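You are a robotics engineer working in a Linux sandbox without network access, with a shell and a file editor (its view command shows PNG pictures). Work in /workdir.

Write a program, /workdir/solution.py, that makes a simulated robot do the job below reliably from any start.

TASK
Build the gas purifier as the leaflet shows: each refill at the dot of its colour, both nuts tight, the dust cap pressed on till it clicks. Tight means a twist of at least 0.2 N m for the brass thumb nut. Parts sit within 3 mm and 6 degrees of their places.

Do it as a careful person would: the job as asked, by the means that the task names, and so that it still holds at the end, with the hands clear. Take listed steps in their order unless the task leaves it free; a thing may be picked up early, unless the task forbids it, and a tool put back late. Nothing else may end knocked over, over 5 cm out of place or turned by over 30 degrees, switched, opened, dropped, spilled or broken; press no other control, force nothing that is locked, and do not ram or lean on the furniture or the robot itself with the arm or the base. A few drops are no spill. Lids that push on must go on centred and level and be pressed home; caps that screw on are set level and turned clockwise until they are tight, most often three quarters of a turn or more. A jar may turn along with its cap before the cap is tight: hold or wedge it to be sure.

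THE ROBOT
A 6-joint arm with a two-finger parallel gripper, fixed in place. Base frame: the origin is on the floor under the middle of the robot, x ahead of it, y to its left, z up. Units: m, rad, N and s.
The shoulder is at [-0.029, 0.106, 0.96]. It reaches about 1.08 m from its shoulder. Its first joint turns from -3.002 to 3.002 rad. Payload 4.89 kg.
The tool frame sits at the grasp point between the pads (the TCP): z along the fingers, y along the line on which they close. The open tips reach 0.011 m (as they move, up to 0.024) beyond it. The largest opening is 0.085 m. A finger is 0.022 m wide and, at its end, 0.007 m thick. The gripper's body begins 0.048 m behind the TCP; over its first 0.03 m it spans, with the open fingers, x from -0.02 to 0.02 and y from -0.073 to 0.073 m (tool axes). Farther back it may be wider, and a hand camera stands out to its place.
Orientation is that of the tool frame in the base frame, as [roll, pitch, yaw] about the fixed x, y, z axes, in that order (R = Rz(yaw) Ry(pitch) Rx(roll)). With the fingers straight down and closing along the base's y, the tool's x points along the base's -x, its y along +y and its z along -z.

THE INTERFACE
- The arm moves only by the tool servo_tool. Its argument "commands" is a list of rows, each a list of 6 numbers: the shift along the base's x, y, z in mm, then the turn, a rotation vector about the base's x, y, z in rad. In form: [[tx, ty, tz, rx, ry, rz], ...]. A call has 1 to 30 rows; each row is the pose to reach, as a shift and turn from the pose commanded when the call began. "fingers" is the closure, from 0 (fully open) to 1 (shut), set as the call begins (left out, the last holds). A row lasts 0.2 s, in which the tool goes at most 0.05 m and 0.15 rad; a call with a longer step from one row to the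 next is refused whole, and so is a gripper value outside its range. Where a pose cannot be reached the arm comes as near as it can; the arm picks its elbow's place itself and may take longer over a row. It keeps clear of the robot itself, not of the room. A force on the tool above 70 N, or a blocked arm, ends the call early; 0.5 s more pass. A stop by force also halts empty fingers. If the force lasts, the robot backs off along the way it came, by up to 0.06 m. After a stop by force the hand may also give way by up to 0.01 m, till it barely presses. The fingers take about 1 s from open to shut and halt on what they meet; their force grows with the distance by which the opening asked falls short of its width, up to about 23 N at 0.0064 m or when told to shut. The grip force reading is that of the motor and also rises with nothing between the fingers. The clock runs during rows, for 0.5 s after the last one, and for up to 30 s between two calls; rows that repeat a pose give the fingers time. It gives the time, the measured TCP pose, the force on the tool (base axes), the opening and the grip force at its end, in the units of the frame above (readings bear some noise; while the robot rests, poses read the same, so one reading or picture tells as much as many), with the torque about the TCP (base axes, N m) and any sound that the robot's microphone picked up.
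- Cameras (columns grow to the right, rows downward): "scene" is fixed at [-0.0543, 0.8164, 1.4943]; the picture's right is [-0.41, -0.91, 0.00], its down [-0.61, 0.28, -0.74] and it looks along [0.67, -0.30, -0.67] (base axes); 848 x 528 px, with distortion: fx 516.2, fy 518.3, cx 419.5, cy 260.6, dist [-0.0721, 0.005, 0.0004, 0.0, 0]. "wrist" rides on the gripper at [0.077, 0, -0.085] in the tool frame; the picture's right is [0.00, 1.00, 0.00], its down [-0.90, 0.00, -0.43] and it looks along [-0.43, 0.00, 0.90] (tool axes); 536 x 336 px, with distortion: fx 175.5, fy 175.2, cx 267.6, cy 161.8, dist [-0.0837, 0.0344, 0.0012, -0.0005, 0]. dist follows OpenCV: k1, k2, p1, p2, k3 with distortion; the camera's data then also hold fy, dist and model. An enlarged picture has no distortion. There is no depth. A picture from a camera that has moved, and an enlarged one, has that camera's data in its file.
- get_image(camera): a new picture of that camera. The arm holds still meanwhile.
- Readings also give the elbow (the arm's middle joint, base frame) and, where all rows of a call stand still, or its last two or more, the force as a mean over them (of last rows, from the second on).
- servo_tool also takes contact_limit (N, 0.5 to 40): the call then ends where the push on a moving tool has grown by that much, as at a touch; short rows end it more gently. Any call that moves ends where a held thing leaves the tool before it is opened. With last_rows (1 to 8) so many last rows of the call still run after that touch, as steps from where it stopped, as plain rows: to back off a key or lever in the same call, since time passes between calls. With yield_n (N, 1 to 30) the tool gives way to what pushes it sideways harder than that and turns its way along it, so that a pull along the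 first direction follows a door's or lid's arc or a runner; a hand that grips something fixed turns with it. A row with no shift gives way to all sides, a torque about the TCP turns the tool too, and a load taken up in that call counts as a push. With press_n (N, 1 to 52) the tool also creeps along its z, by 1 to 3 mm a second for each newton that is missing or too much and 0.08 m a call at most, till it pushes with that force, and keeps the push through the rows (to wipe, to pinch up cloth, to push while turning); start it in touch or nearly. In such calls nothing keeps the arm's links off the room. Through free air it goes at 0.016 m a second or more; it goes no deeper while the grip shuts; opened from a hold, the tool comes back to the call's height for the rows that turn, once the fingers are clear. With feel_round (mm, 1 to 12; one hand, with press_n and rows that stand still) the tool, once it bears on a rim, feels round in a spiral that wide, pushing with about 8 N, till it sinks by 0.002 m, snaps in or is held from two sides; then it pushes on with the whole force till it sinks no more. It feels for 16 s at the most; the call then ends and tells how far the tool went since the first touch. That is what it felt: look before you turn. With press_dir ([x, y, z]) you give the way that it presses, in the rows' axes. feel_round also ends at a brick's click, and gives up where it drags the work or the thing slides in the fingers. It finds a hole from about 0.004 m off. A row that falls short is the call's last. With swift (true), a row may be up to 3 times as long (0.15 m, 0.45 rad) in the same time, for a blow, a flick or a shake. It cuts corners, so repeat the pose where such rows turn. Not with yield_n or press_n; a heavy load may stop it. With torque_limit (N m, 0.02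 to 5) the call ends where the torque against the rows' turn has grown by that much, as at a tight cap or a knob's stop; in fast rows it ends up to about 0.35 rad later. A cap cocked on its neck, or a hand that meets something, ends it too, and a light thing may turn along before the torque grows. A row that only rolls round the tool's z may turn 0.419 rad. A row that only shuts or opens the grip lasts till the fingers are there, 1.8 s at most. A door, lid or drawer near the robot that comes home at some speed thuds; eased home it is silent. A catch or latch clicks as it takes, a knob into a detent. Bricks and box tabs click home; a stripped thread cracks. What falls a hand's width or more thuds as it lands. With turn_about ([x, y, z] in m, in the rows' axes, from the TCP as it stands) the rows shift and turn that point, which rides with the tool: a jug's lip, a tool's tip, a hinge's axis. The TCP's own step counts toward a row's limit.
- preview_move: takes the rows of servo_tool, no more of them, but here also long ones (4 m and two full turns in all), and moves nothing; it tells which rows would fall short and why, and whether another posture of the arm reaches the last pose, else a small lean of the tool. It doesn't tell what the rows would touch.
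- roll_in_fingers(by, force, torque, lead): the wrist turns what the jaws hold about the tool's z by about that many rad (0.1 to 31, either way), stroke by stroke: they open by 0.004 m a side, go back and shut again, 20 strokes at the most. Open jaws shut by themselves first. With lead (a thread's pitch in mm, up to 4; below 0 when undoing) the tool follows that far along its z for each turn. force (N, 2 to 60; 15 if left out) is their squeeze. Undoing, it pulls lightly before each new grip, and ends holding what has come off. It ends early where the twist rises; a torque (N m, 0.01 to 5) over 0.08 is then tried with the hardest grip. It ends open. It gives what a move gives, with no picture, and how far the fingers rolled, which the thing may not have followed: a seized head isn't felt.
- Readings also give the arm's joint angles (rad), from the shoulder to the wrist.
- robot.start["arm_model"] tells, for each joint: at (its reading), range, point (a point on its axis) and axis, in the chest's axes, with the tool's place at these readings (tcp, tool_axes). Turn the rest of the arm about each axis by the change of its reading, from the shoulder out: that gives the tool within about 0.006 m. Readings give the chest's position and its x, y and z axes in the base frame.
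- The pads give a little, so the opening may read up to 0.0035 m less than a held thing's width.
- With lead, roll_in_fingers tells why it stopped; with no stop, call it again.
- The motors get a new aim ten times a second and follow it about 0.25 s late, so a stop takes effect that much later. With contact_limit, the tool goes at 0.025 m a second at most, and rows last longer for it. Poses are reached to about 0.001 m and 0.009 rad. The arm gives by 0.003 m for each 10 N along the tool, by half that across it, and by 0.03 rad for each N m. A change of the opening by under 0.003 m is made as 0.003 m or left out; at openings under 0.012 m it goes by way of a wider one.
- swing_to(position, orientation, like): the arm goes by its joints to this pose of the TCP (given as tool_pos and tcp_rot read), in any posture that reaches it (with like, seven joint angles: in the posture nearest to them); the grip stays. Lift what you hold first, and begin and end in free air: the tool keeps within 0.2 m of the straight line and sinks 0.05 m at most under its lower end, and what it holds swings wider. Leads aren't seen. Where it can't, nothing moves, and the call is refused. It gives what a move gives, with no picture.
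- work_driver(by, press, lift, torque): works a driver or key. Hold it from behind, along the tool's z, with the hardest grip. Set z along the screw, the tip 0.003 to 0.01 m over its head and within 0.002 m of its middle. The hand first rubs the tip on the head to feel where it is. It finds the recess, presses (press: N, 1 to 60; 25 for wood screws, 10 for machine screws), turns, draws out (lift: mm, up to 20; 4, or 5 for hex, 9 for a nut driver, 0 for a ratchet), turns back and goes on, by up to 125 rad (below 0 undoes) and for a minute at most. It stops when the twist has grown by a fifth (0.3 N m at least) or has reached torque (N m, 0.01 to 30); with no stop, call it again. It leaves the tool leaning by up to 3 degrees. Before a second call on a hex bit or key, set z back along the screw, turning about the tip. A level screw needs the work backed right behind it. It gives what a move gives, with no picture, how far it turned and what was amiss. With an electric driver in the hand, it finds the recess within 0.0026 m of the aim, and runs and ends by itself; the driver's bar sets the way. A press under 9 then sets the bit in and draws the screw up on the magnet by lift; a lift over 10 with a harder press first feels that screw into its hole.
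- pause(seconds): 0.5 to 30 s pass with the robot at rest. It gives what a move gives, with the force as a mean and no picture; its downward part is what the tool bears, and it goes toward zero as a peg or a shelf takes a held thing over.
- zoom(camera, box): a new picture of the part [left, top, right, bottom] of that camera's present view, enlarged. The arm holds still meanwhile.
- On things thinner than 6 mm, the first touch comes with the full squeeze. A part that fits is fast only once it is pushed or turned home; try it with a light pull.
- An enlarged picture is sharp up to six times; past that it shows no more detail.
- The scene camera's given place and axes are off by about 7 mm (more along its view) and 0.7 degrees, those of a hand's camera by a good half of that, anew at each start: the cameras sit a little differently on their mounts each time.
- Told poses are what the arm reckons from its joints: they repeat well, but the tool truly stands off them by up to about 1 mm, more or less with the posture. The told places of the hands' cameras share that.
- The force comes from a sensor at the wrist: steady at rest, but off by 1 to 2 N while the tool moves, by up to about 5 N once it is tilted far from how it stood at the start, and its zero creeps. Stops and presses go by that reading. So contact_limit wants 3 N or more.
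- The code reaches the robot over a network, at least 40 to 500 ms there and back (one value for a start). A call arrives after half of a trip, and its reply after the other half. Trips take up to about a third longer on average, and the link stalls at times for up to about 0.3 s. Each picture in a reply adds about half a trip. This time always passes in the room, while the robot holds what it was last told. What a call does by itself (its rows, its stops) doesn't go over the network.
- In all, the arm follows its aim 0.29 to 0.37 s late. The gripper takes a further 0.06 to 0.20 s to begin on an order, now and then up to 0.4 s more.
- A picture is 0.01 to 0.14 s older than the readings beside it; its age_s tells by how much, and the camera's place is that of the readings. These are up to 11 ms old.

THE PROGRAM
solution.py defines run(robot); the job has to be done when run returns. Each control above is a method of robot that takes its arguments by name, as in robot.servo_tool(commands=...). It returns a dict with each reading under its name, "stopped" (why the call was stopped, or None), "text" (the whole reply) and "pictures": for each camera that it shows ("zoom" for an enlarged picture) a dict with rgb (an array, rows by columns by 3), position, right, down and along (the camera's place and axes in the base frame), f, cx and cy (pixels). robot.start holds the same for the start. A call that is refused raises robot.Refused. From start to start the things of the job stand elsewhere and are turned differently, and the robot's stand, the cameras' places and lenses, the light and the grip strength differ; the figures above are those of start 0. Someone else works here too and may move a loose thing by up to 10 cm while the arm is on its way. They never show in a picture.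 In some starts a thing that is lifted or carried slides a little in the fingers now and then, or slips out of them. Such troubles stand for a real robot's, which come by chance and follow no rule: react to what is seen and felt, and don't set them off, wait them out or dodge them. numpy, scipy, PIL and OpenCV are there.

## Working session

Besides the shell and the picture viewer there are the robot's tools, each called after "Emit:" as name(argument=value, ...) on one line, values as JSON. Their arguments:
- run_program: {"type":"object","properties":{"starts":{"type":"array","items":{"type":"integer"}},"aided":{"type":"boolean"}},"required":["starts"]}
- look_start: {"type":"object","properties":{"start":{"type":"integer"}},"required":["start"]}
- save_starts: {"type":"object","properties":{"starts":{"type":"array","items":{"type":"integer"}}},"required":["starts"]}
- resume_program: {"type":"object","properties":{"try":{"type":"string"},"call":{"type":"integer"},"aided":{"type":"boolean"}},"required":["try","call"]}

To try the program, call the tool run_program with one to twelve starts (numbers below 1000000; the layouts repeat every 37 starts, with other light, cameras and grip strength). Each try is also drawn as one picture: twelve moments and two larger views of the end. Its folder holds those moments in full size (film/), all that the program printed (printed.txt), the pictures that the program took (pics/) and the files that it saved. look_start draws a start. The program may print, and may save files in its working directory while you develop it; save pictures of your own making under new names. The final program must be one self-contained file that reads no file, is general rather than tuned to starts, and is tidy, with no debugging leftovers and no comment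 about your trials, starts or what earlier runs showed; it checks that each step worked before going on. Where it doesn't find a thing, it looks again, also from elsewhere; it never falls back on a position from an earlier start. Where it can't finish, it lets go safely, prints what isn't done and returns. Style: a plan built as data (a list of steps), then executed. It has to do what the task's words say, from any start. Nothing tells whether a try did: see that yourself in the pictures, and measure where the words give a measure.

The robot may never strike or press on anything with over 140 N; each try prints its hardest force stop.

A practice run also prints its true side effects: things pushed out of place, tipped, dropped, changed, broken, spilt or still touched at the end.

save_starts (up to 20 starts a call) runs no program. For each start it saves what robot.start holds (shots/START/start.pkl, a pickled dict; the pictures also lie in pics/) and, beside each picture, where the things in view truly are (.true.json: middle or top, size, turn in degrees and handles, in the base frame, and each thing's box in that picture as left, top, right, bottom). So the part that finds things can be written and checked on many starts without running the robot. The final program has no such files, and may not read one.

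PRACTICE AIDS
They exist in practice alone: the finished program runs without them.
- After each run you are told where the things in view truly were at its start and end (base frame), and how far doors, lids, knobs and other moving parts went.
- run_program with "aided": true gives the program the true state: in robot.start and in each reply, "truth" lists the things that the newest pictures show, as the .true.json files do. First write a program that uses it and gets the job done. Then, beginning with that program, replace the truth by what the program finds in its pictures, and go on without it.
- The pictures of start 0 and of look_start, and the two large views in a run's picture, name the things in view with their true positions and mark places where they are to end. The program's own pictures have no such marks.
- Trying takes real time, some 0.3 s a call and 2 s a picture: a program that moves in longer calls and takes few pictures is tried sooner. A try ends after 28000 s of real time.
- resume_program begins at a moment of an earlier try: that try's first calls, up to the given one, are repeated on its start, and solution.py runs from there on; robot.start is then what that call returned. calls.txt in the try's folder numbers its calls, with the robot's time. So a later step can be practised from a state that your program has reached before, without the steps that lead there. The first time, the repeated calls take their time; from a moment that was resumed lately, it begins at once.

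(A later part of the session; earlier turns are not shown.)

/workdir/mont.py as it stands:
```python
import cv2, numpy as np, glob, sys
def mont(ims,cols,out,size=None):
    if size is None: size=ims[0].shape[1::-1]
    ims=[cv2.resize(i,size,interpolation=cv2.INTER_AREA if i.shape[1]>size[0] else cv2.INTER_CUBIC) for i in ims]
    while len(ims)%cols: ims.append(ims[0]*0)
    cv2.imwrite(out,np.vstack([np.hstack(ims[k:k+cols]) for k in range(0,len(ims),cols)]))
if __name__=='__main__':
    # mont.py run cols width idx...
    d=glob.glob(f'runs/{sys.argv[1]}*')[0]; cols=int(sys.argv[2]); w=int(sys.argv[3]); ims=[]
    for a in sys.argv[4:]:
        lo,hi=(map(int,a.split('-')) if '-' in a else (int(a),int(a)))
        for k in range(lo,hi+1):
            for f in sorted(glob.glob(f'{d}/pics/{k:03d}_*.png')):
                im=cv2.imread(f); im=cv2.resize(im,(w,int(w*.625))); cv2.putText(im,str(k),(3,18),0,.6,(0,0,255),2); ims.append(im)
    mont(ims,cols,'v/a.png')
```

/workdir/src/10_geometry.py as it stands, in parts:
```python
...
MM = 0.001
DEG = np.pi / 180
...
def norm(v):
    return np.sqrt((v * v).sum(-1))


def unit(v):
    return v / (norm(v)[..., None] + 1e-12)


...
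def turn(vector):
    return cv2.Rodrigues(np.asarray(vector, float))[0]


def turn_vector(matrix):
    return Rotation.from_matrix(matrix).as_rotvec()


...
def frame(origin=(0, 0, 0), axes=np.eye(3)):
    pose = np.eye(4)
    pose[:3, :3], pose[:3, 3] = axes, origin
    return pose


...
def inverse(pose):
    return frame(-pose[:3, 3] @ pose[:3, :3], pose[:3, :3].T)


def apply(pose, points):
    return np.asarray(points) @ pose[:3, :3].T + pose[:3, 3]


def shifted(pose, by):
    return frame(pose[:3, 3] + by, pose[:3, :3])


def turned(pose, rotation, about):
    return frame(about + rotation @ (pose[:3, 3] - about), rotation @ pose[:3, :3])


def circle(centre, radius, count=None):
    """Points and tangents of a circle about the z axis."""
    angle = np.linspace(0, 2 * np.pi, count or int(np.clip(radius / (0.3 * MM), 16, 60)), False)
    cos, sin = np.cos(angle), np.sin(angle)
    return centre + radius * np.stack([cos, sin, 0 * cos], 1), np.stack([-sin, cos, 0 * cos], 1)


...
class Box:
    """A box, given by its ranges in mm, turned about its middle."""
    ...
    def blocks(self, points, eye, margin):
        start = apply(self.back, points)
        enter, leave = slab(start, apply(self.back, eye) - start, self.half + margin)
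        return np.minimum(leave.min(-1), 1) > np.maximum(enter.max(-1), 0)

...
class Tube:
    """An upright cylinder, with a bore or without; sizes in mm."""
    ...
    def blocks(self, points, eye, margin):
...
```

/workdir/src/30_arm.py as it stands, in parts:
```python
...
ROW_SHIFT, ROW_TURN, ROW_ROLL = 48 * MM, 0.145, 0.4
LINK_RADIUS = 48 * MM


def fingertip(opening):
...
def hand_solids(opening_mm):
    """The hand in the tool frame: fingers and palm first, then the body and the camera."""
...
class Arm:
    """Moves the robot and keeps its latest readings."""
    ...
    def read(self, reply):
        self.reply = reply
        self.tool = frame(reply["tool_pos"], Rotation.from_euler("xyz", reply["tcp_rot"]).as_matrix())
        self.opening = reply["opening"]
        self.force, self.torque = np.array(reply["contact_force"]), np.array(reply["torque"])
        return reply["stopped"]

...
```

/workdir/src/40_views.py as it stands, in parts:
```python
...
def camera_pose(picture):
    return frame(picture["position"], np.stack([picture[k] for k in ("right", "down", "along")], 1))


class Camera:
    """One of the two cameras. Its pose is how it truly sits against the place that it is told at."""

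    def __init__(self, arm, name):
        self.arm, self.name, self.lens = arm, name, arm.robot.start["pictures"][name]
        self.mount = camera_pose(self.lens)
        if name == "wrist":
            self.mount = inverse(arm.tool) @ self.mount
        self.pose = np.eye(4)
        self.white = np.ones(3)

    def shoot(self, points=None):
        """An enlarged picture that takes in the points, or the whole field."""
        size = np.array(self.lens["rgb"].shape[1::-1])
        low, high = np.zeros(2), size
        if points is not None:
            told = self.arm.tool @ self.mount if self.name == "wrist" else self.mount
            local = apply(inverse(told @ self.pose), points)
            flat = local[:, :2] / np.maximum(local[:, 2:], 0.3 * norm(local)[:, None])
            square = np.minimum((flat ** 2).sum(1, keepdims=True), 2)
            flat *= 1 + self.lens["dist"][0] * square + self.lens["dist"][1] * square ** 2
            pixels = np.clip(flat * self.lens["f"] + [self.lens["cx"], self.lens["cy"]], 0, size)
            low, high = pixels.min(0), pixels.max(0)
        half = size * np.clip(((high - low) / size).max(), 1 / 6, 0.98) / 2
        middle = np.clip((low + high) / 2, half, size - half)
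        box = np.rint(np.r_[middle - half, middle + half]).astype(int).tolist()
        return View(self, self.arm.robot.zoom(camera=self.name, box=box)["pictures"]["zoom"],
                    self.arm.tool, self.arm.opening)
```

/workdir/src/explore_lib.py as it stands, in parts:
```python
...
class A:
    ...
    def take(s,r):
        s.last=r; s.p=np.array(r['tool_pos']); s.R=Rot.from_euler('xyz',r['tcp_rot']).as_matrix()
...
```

```bash
cd /workdir
python3 - <<'E'
s=open('src/40_views.py').read()
s=s[:s.index('class Camera')]+'''def ramp(value, low, high):
    return np.clip((value - low) / (high - low), 0, 1)


def pick_pixels(image, pixels):
    flat = np.ascontiguousarray(pixels.reshape(-1, 2), np.float32)
    rows = -(-len(flat) // 256)
    grid = np.resize(flat, (rows, 256, 2))
    values = cv2.remap(image, grid, None, cv2.INTER_LINEAR, borderMode=cv2.BORDER_REPLICATE)
    return values.reshape(rows * 256, -1)[:len(flat)].reshape(*pixels.shape[:-1], *image.shape[2:])


class View:
    """A picture without distortion, with the robot's pose at that time."""

    def __init__(self, camera, picture, tool, opening):
        self.camera, self.rgb, self.tool = camera, picture["rgb"], tool
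        self.told, self.f = camera_pose(picture), picture["f"]
        self.centre = np.array([picture["cx"], picture["cy"]])
        self.size = np.array(self.rgb.shape[1::-1])
        self.hand = hand_solids(round(opening / MM))
        self.tints = {}

    @property
    def pose(self):
        return self.told @ self.camera.pose

    @property
    def eye(self):
        return self.pose[:3, 3]

    def project(self, points):
        local = apply(inverse(self.pose), points)
        return self.centre + self.f * local[..., :2] / np.maximum(local[..., 2:], 1e-3)

    def inside(self, pixels, border=1):
        return ((pixels >= border) & (pixels < self.size - 1 - border)).all(-1)

    def scale(self, point):
        """Pixels for each metre at that point."""
        return self.f / max(apply(inverse(self.pose), point)[2], 0.05)

    @cached_property
    def logs(self):
        return np.log(cv2.GaussianBlur(self.rgb.astype(np.float32), (0, 0), 0.8) + 12)

    @cached_property
    def colours(self):
        """Lightness, redness and blueness, as logarithms and against the bench top."""
        red, green, blue = cv2.split(self.logs - self.camera.white.astype(np.float32))
        return green - np.percentile(green[::4, ::4], 85), red - green, blue - green

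    def tint(self, rule):
        if rule not in self.tints:
            self.tints[rule] = rule(*self.colours).astype(np.float16)
        return self.tints[rule].astype(np.float32)

    @cached_property
    def clear(self):
        """1 where the robot does not hide the bench."""
        mask = np.ones(self.rgb.shape[:2], np.uint8)
        for solid in self.hand if self.camera.name == "scene" else self.hand[:FINGERS_AND_PALM]:
            corners = apply(self.tool, solid.corners)
            corners = corners[apply(inverse(self.pose), corners)[:, 2] > 5 * MM]
            if len(corners) > 2:
                hull = cv2.convexHull(np.clip(self.project(corners), -9999, 9999).astype(np.int32))
                cv2.fillConvexPoly(mask, hull, 0)
        posture = self.camera.arm.linkage.solve(self.tool)
        for point in posture[2] if posture and self.camera.name == "scene" else ():
            cv2.circle(mask, tuple(np.clip(self.project(point), -9999, 9999).astype(int).tolist()),
                       int(LINK_RADIUS * self.scale(point)), 0, -1)
        return cv2.erode(mask, np.ones((9, 9), np.uint8))

    def shows(self, pixels):
        column, row = np.moveaxis(np.clip(pixels, 0, self.size - 1).astype(int), -1, 0)
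        return self.inside(pixels) & (self.clear[row, column] > 0)


'''+s[s.index('class Camera'):]
s=s.replace("self.white = np.ones(3)","self.white = np.log(np.median(self.lens[\"rgb\"].reshape(-1, 3), 0) + 12.0)")
open('src/40_views.py','w').write(s)
s=open('src/30_arm.py').read()
s=s.replace("LINK_RADIUS = 48 * MM\n","LINK_RADIUS = 48 * MM\nFINGERS_AND_PALM = 11\n")
open('src/30_arm.py','w').write(s)
E
cat > src/45_fitting.py <<'E'

# ---------------------------------------------------------------------------------------------
# Fitting a thing's edges to pictures
# ---------------------------------------------------------------------------------------------

@dataclass
class Edges:
    """Points on a thing's edges, and where a picture shows them."""
    view: View
    thing: Thing
    points: np.ndarray
    normals: np.ndarray
    pixels: np.ndarray
    weights: np.ndarray

    def misses(self):
        shown = self.view.project(apply(self.thing.pose, self.points))
        return ((shown - self.pixels) * self.normals).sum(1)


def open_edges(view, thing, others):
    """The points and tangents of the thing's edges that nothing hides in this view."""
    eye = apply(inverse(thing.pose), view.eye)
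    points, tangents = (np.concatenate(part) for part in zip(*thing.kind.edges(eye)))
    keep = view.inside(view.project(apply(thing.pose, points)), 4)
    blockers = [(thing.pose, thing.kind.solids, -0.15 * MM),
                (view.tool, view.hand[:FINGERS_AND_PALM], 1.5 * MM)]
    blockers += [(other.pose, other.kind.solids, 0.3 * MM) for other in others
                 if other is not thing and not other.kind.clear and other.near_line(thing, view.eye)]
    for pose, solids, margin in blockers:
        local, local_eye = apply(inverse(pose) @ thing.pose, points), apply(inverse(pose), view.eye)
        for solid in solids:
            keep &= ~solid.blocks(local, local_eye, margin)
    return points[keep], tangents[keep]


def find_edges(view, thing, reach, others=()):
    """Looks across each edge of the thing, as far as the reach, for the step in the picture."""
    points, tangents = open_edges(view, thing, others)
    if len(points) < 4:
        return None
    pixels = view.project(apply(thing.pose, points))
    along = unit(view.project(apply(thing.pose, points + 0.1 * MM * tangents)) - pixels)
    normals = along[:, ::-1] * [1, -1]
    span = int(np.clip(reach * view.scale(thing.middle), 2, 40))
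    steps = np.arange(-span - 2, span + 3.0)
    grid = (pixels[:, None, None] + steps[:, None, None] * normals[:, None, None]
            + np.arange(-3, 3.1, 1.5)[:, None] * along[:, None, None])
    profile = pick_pixels(view.logs, grid).mean(2) @ thing.kind.channels
    slope = norm(profile[:, 2:] - profile[:, :-2])
    inner, offsets = slope[:, 1:-1], steps[2:-2]
    peaks = (inner >= slope[:, :-2]) & (inner >= slope[:, 2:])
    best = np.argmax(peaks * np.minimum(inner, 0.25) * np.exp(-(offsets / span) ** 2), 1)
    row = np.arange(len(best))
    before, top, after = (slope[row, best + k] for k in range(3))
    offset = offsets[best] + np.clip((after - before) / (2 * (2 * top - before - after) + 1e-9), -1, 1)
    return Edges(view, thing, points, normals, pixels + offset[:, None] * normals,
                 peaks[row, best] * ramp(top, 0.02, 0.12))


@dataclass
class Freedom:
    """How a pose may change in a fit: the spread of its shifts and turns, along and about the axes."""
    owner: object
    spread: tuple
    about: np.ndarray
    axes: np.ndarray = field(default_factory=lambda: np.eye(3))

    def __post_init__(self):
        self.first, self.free = self.owner.pose, np.flatnonzero(self.spread)

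    def set(self, values):
        change = np.zeros(6)
        change[self.free] = values * np.take(self.spread, self.free)
        self.owner.pose = shifted(turned(self.first, turn(self.axes @ change[3:]), self.about),
                                  self.axes @ change[:3])


def solve(misses, freedoms, values, weigh, rounds=3):
    """Weighted least squares over the freedoms; their spreads hold what the data leave open."""
    cuts = np.cumsum([len(freedom.free) for freedom in freedoms])[:-1]

    def at(trial):
        for freedom, part in zip(freedoms, np.split(trial, cuts)):
            freedom.set(part)
        return misses()

    for _ in range(rounds):
        miss = at(values)
        slopes = np.stack([(at(values + step) - miss) / 1e-3 for step in 1e-3 * np.eye(len(values))], 1)
        weighted = slopes.T * weigh(miss)
        values = values - np.linalg.solve(weighted @ slopes + np.eye(len(values)), weighted @ miss + values)
    at(values)
    return values


def fit(views, things, freedoms, reach, others=()):
    """Lays the things' edges on the pictures; returns the share of them that the pictures bear out."""
    values = np.zeros(sum(len(freedom.free) for freedom in freedoms))
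    share = 0.0
    for span in (reach, reach, max(reach / 2, 0.8 * MM), max(reach / 4, 0.7 * MM), 0.6 * MM):
        found = [find_edges(view, thing, span, others) for view in views for thing in things]
        found = [edges for edges in found if edges]
        if not found:
            return 0.0
        weights = np.concatenate([edges.weights for edges in found])
        scales = np.concatenate([np.full(len(e.weights), e.view.scale(e.thing.middle)) for e in found])
        loose = np.maximum(0.4 * span * scales, 0.7)

        def misses():
            return np.concatenate([edges.misses() for edges in found])

        values = solve(misses, freedoms, values,
                       lambda miss: 0.3 * weights / (1 + (miss / loose) ** 2) ** 2 / loose ** 2)
        share = float(np.mean(weights * (np.abs(misses()) < np.maximum(0.35 * MM * scales, 1.0))))
    return share

E
cat > src/20_things.py <<'E'

# ---------------------------------------------------------------------------------------------
# The things on the bench
# ---------------------------------------------------------------------------------------------

PLAIN = np.eye(3) / np.sqrt(3)


@dataclass(eq=False)
class Kind:
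    name: str
    solids: list
    drawn: list = None
    marks: list = ()
    channels: np.ndarray = field(default_factory=lambda: PLAIN)
    clear: bool = False

    @cached_property
    def corners(self):
        return np.concatenate([solid.corners for solid in self.solids])

    @cached_property
    def middle(self):
        return (self.corners.min(0) + self.corners.max(0)) / 2

    @cached_property
    def extent(self):
        return norm(self.corners - self.middle).max()

    def edges(self, eye):
        solids = self.solids if self.drawn is None else self.drawn
        return [edge for solid in solids for edge in solid.edges(eye)] + list(self.marks)


@dataclass(eq=False)
class Thing:
    kind: Kind
    pose: np.ndarray

    @property
    def middle(self):
        return apply(self.pose, self.kind.middle)

    def near_line(self, other, eye):
        ray = unit(other.middle - eye)
        return norm(np.cross(self.middle - eye, ray)) < self.kind.extent + other.kind.extent

DOTS = np.array([(-60, 0, 25), (0, 0, 25), (60, 0, 25)]) * MM
POSTS = [solid for x in (-108, 108) for solid in (Tube(6, (25, 146), (x, 34)), Tube(3, (146, 174), (x, 34)))]
BASE = Kind("purifier base", [Box((-124, 124), (-12, 74), (0, 25)), Tube(6, (25, 41), (92, 2)), *POSTS,
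  *(solid for x in (-60, 0, 60) for solid in (Tube(13.7, (25, 37), (x, 34)), Tube(4, (37, 59), (x, 34))))],
  drawn=POSTS, marks=[circle(dot, 6.75 * MM, 40) for dot in DOTS])
E
cat > off.py <<'E'
import glob,pickle,sys,time,json
for f in sorted(glob.glob('/workdir/src/[1-8]*.py')): exec(compile(open(f).read(),f,'exec'))
from mont import mont
class FakeRobot:
    def __init__(s,start): s.start=start
def load(d):
    D=pickle.load(open(d+'/log.pkl','rb')); n=int(d.split('start')[1]); st=pickle.load(open(f'shots/{n}/start.pkl','rb'))
    arm=Arm(FakeRobot(st)); C={k:Camera(arm,k) for k in ('wrist','scene')}; V={}
    for e,f in zip(D['log'],sorted(glob.glob(d+'/pics/*_zoom.png'))):
        V.setdefault(e['tag'],[]).append(View(C[e['name']],dict(e,rgb=cv2.imread(f)[...,::-1].copy()),e['tool'],e['opening']))
    return arm,C,V,D['truth']
SETS=sorted(glob.glob('runs/00[78]_*'),key=lambda d:int(d.split('start')[1]))
def draw(view,things,k=1,others=(),crop=None):
    im=cv2.resize(view.rgb[...,::-1],None,fx=k,fy=k,interpolation=cv2.INTER_CUBIC).copy()
    for t in things:
        p,_=open_edges(view,t,others)
        for u in view.project(apply(t.pose,p)): cv2.circle(im,tuple(np.rint((u+.5)*k-.5).astype(int).tolist()),0 if k<2 else 1,(255,0,255),-1)
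    return im
E
cat > t1.py <<'E'
exec(open('off.py').read())
out={}
for d in SETS:
    arm,C,V,T=load(d); b=T[0]
    B0=frame(np.r_[b['centre'][:2],.75],turn(b['yaw']*DEG*Z))@frame([.008,-.031,0]); base=Thing(BASE,B0)
    DK=Kind('dots',BASE.solids,drawn=[],marks=BASE.marks)
    def seen(v):
        l,a,bb=v.colours; px=[]
        for k,m in enumerate([bb-a>.4,(a<-.25)&(bb<-.2),l<-.7]):
            n,lab,st,c=cv2.connectedComponentsWithStats(m.astype(np.uint8)); p=v.project(apply(B0,DOTS[k])); s=v.scale(B0[:3,3])
            j=[j for j in range(1,n) if .3<st[j,4]/(np.pi*(s*.00675)**2)<1.5 and norm(c[j]-p)<s*.03]
            px.append(c[j[0]] if j else p*np.nan)
        return np.array(px)
    obs=[(v,seen(v)) for v in V['cal']]
    fr=lambda:[Freedom(C['wrist'],(.005,)*3+(.01,)*3,np.zeros(3)),Freedom(base,(.02,.02,.02,0,0,.1),base.middle)]
    solve(lambda:np.nan_to_num(np.concatenate([(v.project(apply(base.pose,DOTS))-o).ravel() for v,o in obs])),fr(),np.zeros(10),lambda m:1/(1+(m/5)**2),6)
    z0=base.pose[2,3]; base.kind=DK
    t=time.time(); sh=fit(V['cal'],[base],fr(),1*MM)
    rm=[np.sqrt(np.mean(find_edges(v,base,1*MM).misses()**2))/v.scale(base.middle)*1000 for v in V['cal']]
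    print(d[-7:],'z',round(z0,4),np.round(base.pose[2,3],4),'xy',np.round((base.pose-B0)[:2,3]*1000,1),'cam',np.round(C['wrist'].pose[:3,3]*1000,1),np.round(turn_vector(C['wrist'].pose[:3,:3])*1000,1),round(sh,2),np.round(rm,2),round(time.time()-t,2))
    base.kind=BASE
    S=[v for v in V['scene'] if v.inside(v.project(apply(base.pose,DOTS)),10).all()]; obs=[(v,seen(v)) for v in S]
    f=[Freedom(C['scene'],(.007,)*3+(.012,)*3,np.zeros(3))]
    solve(lambda:np.nan_to_num(np.concatenate([(v.project(apply(base.pose,DOTS))-o).ravel() for v,o in obs])),f,np.zeros(6),lambda m:1/(1+(m/5)**2),6)
    sh=fit(V['scene'],[base],[Freedom(C['scene'],(.007,)*3+(.012,)*3,np.zeros(3))],3*MM)
    out[d]=(C['wrist'].pose,C['scene'].pose,base.pose)
pickle.dump(out,open('v/cal.pkl','wb'))
E
python3 t1.py
```

```text
_start6 z 0.7523 0.7524 xy [-0.4 -0.1] cam [ 0.7 -1.4 -3.8] [-3.5 -3.6 -1.6] 1.0 [0.21 0.08 0.11 0.12 0.03] 0.17
_start8 z 0.7521 0.7521 xy [1.8 0.2] cam [-2.   5.2 -2.9] [-4.4 -2.8 -2.1] 0.99 [0.25 0.05 0.28 0.17 0.06] 0.18
start11 z 0.7522 0.7521 xy [ 0.1 -0.6] cam [ 2.6 -3.4  7. ] [ 3.9  3.  -0.1] 1.0 [0.04 0.02 0.11 0.04 0.09] 0.24
start12 z 0.7522 0.7521 xy [-0.6  0.9] cam [-0.4  0.8  9.5] [ 6.   5.6 -5.8] 1.0 [0.05 0.11 0.04 0.05 0.11] 0.22
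start13 z 0.7515 0.7517 xy [-0.4 -1.4] cam [0.1 2.7 3.8] [-5.4  5.  -1.9] 1.0 [0.03 0.17 0.11 0.03 0.14] 0.21
start14 z 0.7521 0.7521 xy [-1.6  0.5] cam [-4.5 -2.5  6.9] [-2.7  8.  -4.8] 1.0 [0.13 0.04 0.21 0.12 0.07] 0.19
start15 z 0.7501 0.7504 xy [-0.3 -0.4] cam [ 1.1  2.3 -6.1] [ 0.3 -5.1 -0.1] 1.0 [0.17 0.24 0.04 0.12 0.07] 0.2
start21 z 0.7519 0.7521 xy [0.1 1.7] cam [ 1.2  1.  -4.3] [-0.3  3.5  0.6] 1.0 [0.22 0.09 0.19 0.16 0.05] 0.19
start23 z 0.7522 0.7525 xy [-1.3  1. ] cam [ 3.2  1.  -8.1] [0.7 6.8 5.6] 1.0 [0.16 0.03 0.18 0.12 0.12] 0.14
start24 z 0.7514 0.7515 xy [-1.1 -0.3] cam [ 2.2 -0.3 -2.6] [-6.4  4.7  4.8] 0.93 [0.34 0.06 0.27 0.16 0.17] 0.21
start27 z 0.7518 0.7519 xy [ 0.1 -1.7] cam [-1.2  0.6  3.1] [ 1.6 -7.7 -3.2] 1.0 [0.22 0.03 0.19 0.13 0.1 ] 0.23
start29 z 0.7505 0.7508 xy [-2.1 -0.7] cam [ 1.3 -0.2 -4.3] [-3.3  6.8 -8.6] 1.0 [0.08 0.25 0.07 0.06 0.13] 0.23
start31 z 0.7515 0.7514 xy [-0.7  0.6] cam [ 1.4 -3.   1.2] [-4.8  2.7  3.2] 0.92 [0.16 0.34 0.13 0.15 0.3 ] 0.13
start32 z 0.7519 0.7523 xy [ 0.1 -0. ] cam [-0.6 -3.6 -6.7] [ 6.2  3.8 -9.1] 0.87 [0.12 0.38 0.31 0.14 0.4 ] 0.15
```

```bash
cd /workdir && ls && wc -l src/* *.py && cat src/10_geometry.py src/20_things.py
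```

```text
g.py
m1.py
m2.py
m3.py
mont.py
off.py
pics
rect.py
runs
shots
solution.py
src
start0
t1.py
v
  188 src/10_geometry.py
   52 src/20_things.py
  161 src/30_arm.py
  116 src/40_views.py
  117 src/45_fitting.py
   39 src/dev_collect.py
   45 src/explore_lib.py
   17 g.py
   28 m1.py
   27 m2.py
   18 m3.py
   15 mont.py
   18 off.py
   24 rect.py
  425 solution.py
   27 t1.py
 1317 total
"""Builds the gas purifier in the order of its leaflet.

The job is a list of steps (PLAN). For each step the part is found with the cameras, gripped,
measured in the fingers, set in place by sight and touch, and checked there.
"""
from dataclasses import dataclass, field
from functools import cached_property, lru_cache

import cv2
import numpy as np
from scipy.spatial.transform import Rotation

MM = 0.001
DEG = np.pi / 180
X, Y, Z = np.eye(3)


class Trouble(Exception):
    """An action did not go as it should."""


# ---------------------------------------------------------------------------------------------
# Geometry
# ---------------------------------------------------------------------------------------------

def norm(v):
    return np.sqrt((v * v).sum(-1))


def unit(v):
    return v / (norm(v)[..., None] + 1e-12)


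def wrap(angle):
    return (angle + np.pi) % (2 * np.pi) - np.pi


def heading(angle):
    return np.array([np.cos(angle), np.sin(angle), 0.0])


def bearing(v):
    return np.arctan2(v[1], v[0])


def angle_between(a, b):
    return np.arctan2(norm(np.cross(a, b)), a @ b)


def turn(vector):
    return cv2.Rodrigues(np.asarray(vector, float))[0]


def turn_vector(matrix):
    return Rotation.from_matrix(matrix).as_rotvec()


def swing(a, b):
    """The least turn that takes the direction a to b."""
    axis = np.cross(a, b)
    if norm(axis) < 1e-9:
        axis = np.cross(a, X if abs(a[0]) < 0.9 else Y)
    return turn(unit(axis) * angle_between(a, b))


def frame(origin=(0, 0, 0), axes=np.eye(3)):
    pose = np.eye(4)
    pose[:3, :3], pose[:3, 3] = axes, origin
    return pose


def axes_from(x, z):
    x = unit(x - z * (x @ z))
    return np.stack([x, np.cross(z, x), z], 1)


def inverse(pose):
    return frame(-pose[:3, 3] @ pose[:3, :3], pose[:3, :3].T)


def apply(pose, points):
    return np.asarray(points) @ pose[:3, :3].T + pose[:3, 3]


def shifted(pose, by):
    return frame(pose[:3, 3] + by, pose[:3, :3])


def turned(pose, rotation, about):
    return frame(about + rotation @ (pose[:3, 3] - about), rotation @ pose[:3, :3])


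def circle(centre, radius, count=None):
    """Points and tangents of a circle about the z axis."""
    angle = np.linspace(0, 2 * np.pi, count or int(np.clip(radius / (0.3 * MM), 16, 60)), False)
    cos, sin = np.cos(angle), np.sin(angle)
    return centre + radius * np.stack([cos, sin, 0 * cos], 1), np.stack([-sin, cos, 0 * cos], 1)


def line(start, end):
    """Points and tangents of a straight line."""
    count = int(np.clip(norm(end - start) / (2 * MM), 2, 40))
    points = start + ((np.arange(count) + 0.5) / count)[:, None] * (end - start)
    return points, np.tile(unit(end - start), (count, 1))


def slab(start, step, half):
    """Where the rays start + t * step enter and leave the range from -half to half."""
    step = np.where(np.abs(step) < 1e-9, 1e-9, step)
    a, b = (-half - start) / step, (half - start) / step
    return np.minimum(a, b), np.maximum(a, b)


class Box:
    """A box, given by its ranges in mm, turned about its middle."""

    def __init__(self, x, y, z, rotation=(0, 0, 0)):
        ranges = np.array([x, y, z]) * MM
        self.pose = frame(ranges.mean(1), turn(rotation))
        self.half = np.abs(ranges[:, 1] - ranges[:, 0]) / 2
        self.back = inverse(self.pose)
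        self.corners = apply(self.pose, (np.indices((2, 2, 2)).reshape(3, 8).T * 2 - 1) * self.half)

    def distance(self, points):
        out = np.abs(apply(self.back, points)) - self.half
        return norm(np.maximum(out, 0)) + np.minimum(out.max(-1), 0)

    def blocks(self, points, eye, margin):
        start = apply(self.back, points)
        enter, leave = slab(start, apply(self.back, eye) - start, self.half + margin)
        return np.minimum(leave.min(-1), 1) > np.maximum(enter.max(-1), 0)

    def edges(self, eye):
        return [line(self.corners[a], self.corners[a | bit])
                for a in range(8) for bit in (1, 2, 4) if not a & bit]

    def skin(self, spacing):
        grids = [np.linspace(-h, h, int(np.ceil(2 * h / spacing)) + 1) for h in self.half]
        points = np.stack(np.meshgrid(*grids), -1).reshape(-1, 3)
        return apply(self.pose, points[np.isclose(np.abs(points), self.half).any(1)])


class Tube:
    """An upright cylinder, with a bore or without; sizes in mm."""

    def __init__(self, radius, z, at=(0, 0), bore=0):
        self.radius, self.bore = radius * MM, bore * MM
        self.middle = np.array([*at, (z[0] + z[1]) / 2]) * MM
        self.half = (z[1] - z[0]) / 2 * MM
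        self.corners = np.concatenate([circle(self.middle + s * self.half * Z, self.radius, 16)[0]
                                       for s in (-1, 1)])

    def distance(self, points):
        local = points - self.middle
        out = np.stack([norm(local[..., :2]) - self.radius, np.abs(local[..., 2]) - self.half], -1)
        return norm(np.maximum(out, 0)) + np.minimum(out.max(-1), 0)

    def blocks(self, points, eye, margin):
        start, step = points - self.middle, eye - points
        speed = (step[:, :2] ** 2).sum(1) + 1e-12
        nearest = -(start[:, :2] * step[:, :2]).sum(1) / speed
        miss = norm(start[:, :2] + nearest[:, None] * step[:, :2])

        def within(radius):
            width = np.sqrt(np.maximum(radius ** 2 - miss ** 2, 0) / speed)
            return nearest - width, nearest + width

        enter, leave = slab(start[:, 2], step[:, 2], self.half + margin)
        near, far = within(self.radius + margin)
        enter, leave = np.maximum(np.maximum(enter, near), 0), np.minimum(np.minimum(leave, far), 1)
        near, far = within(max(self.bore - margin, 0) if self.bore else 0)
        return (leave > enter) & ((enter < near) | (leave > far))

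    def edges(self, eye):
        ends = [self.middle - self.half * Z, self.middle + self.half * Z]
        found = [circle(end, r) for end in ends for r in (self.radius, self.bore) if r]
        level = (eye - self.middle) * [1, 1, 0]
        if norm(level) > 1.05 * self.radius:
            for side in (-1, 1):
                angle = bearing(level) + side * np.arccos(self.radius / norm(level))
                found.append(line(*(end + self.radius * heading(angle) for end in ends)))
        return found

    def skin(self, spacing):
        heights = np.linspace(-self.half, self.half, int(np.ceil(2 * self.half / spacing)) + 1)
        count = int(2 * np.pi * self.radius / spacing) + 6
        return np.concatenate([circle(self.middle + z * Z, self.radius, count)[0] for z in heights])


# ---------------------------------------------------------------------------------------------
# The things on the bench
# ---------------------------------------------------------------------------------------------

PLAIN = np.eye(3) / np.sqrt(3)


@dataclass(eq=False)
class Kind:
    name: str
    solids: list
    drawn: list = None
    marks: list = ()
    channels: np.ndarray = field(default_factory=lambda: PLAIN)
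    clear: bool = False

    @cached_property
    def corners(self):
        return np.concatenate([solid.corners for solid in self.solids])

    @cached_property
    def middle(self):
        return (self.corners.min(0) + self.corners.max(0)) / 2

    @cached_property
    def extent(self):
        return norm(self.corners - self.middle).max()

    def edges(self, eye):
        solids = self.solids if self.drawn is None else self.drawn
        return [edge for solid in solids for edge in solid.edges(eye)] + list(self.marks)


@dataclass(eq=False)
class Thing:
    kind: Kind
    pose: np.ndarray

    @property
    def middle(self):
        return apply(self.pose, self.kind.middle)

    def near_line(self, other, eye):
        ray = unit(other.middle - eye)
        return norm(np.cross(self.middle - eye, ray)) < self.kind.extent + other.kind.extent

DOTS = np.array([(-60, 0, 25), (0, 0, 25), (60, 0, 25)]) * MM
POSTS = [solid for x in (-108, 108) for solid in (Tube(6, (25, 146), (x, 34)), Tube(3, (146, 174), (x, 34)))]
BASE = Kind("purifier base", [Box((-124, 124), (-12, 74), (0, 25)), Tube(6, (25, 41), (92, 2)), *POSTS,
  *(solid for x in (-60, 0, 60) for solid in (Tube(13.7, (25, 37), (x, 34)), Tube(4, (37, 59), (x, 34))))],
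  drawn=POSTS, marks=[circle(dot, 6.75 * MM, 40) for dot in DOTS])
```

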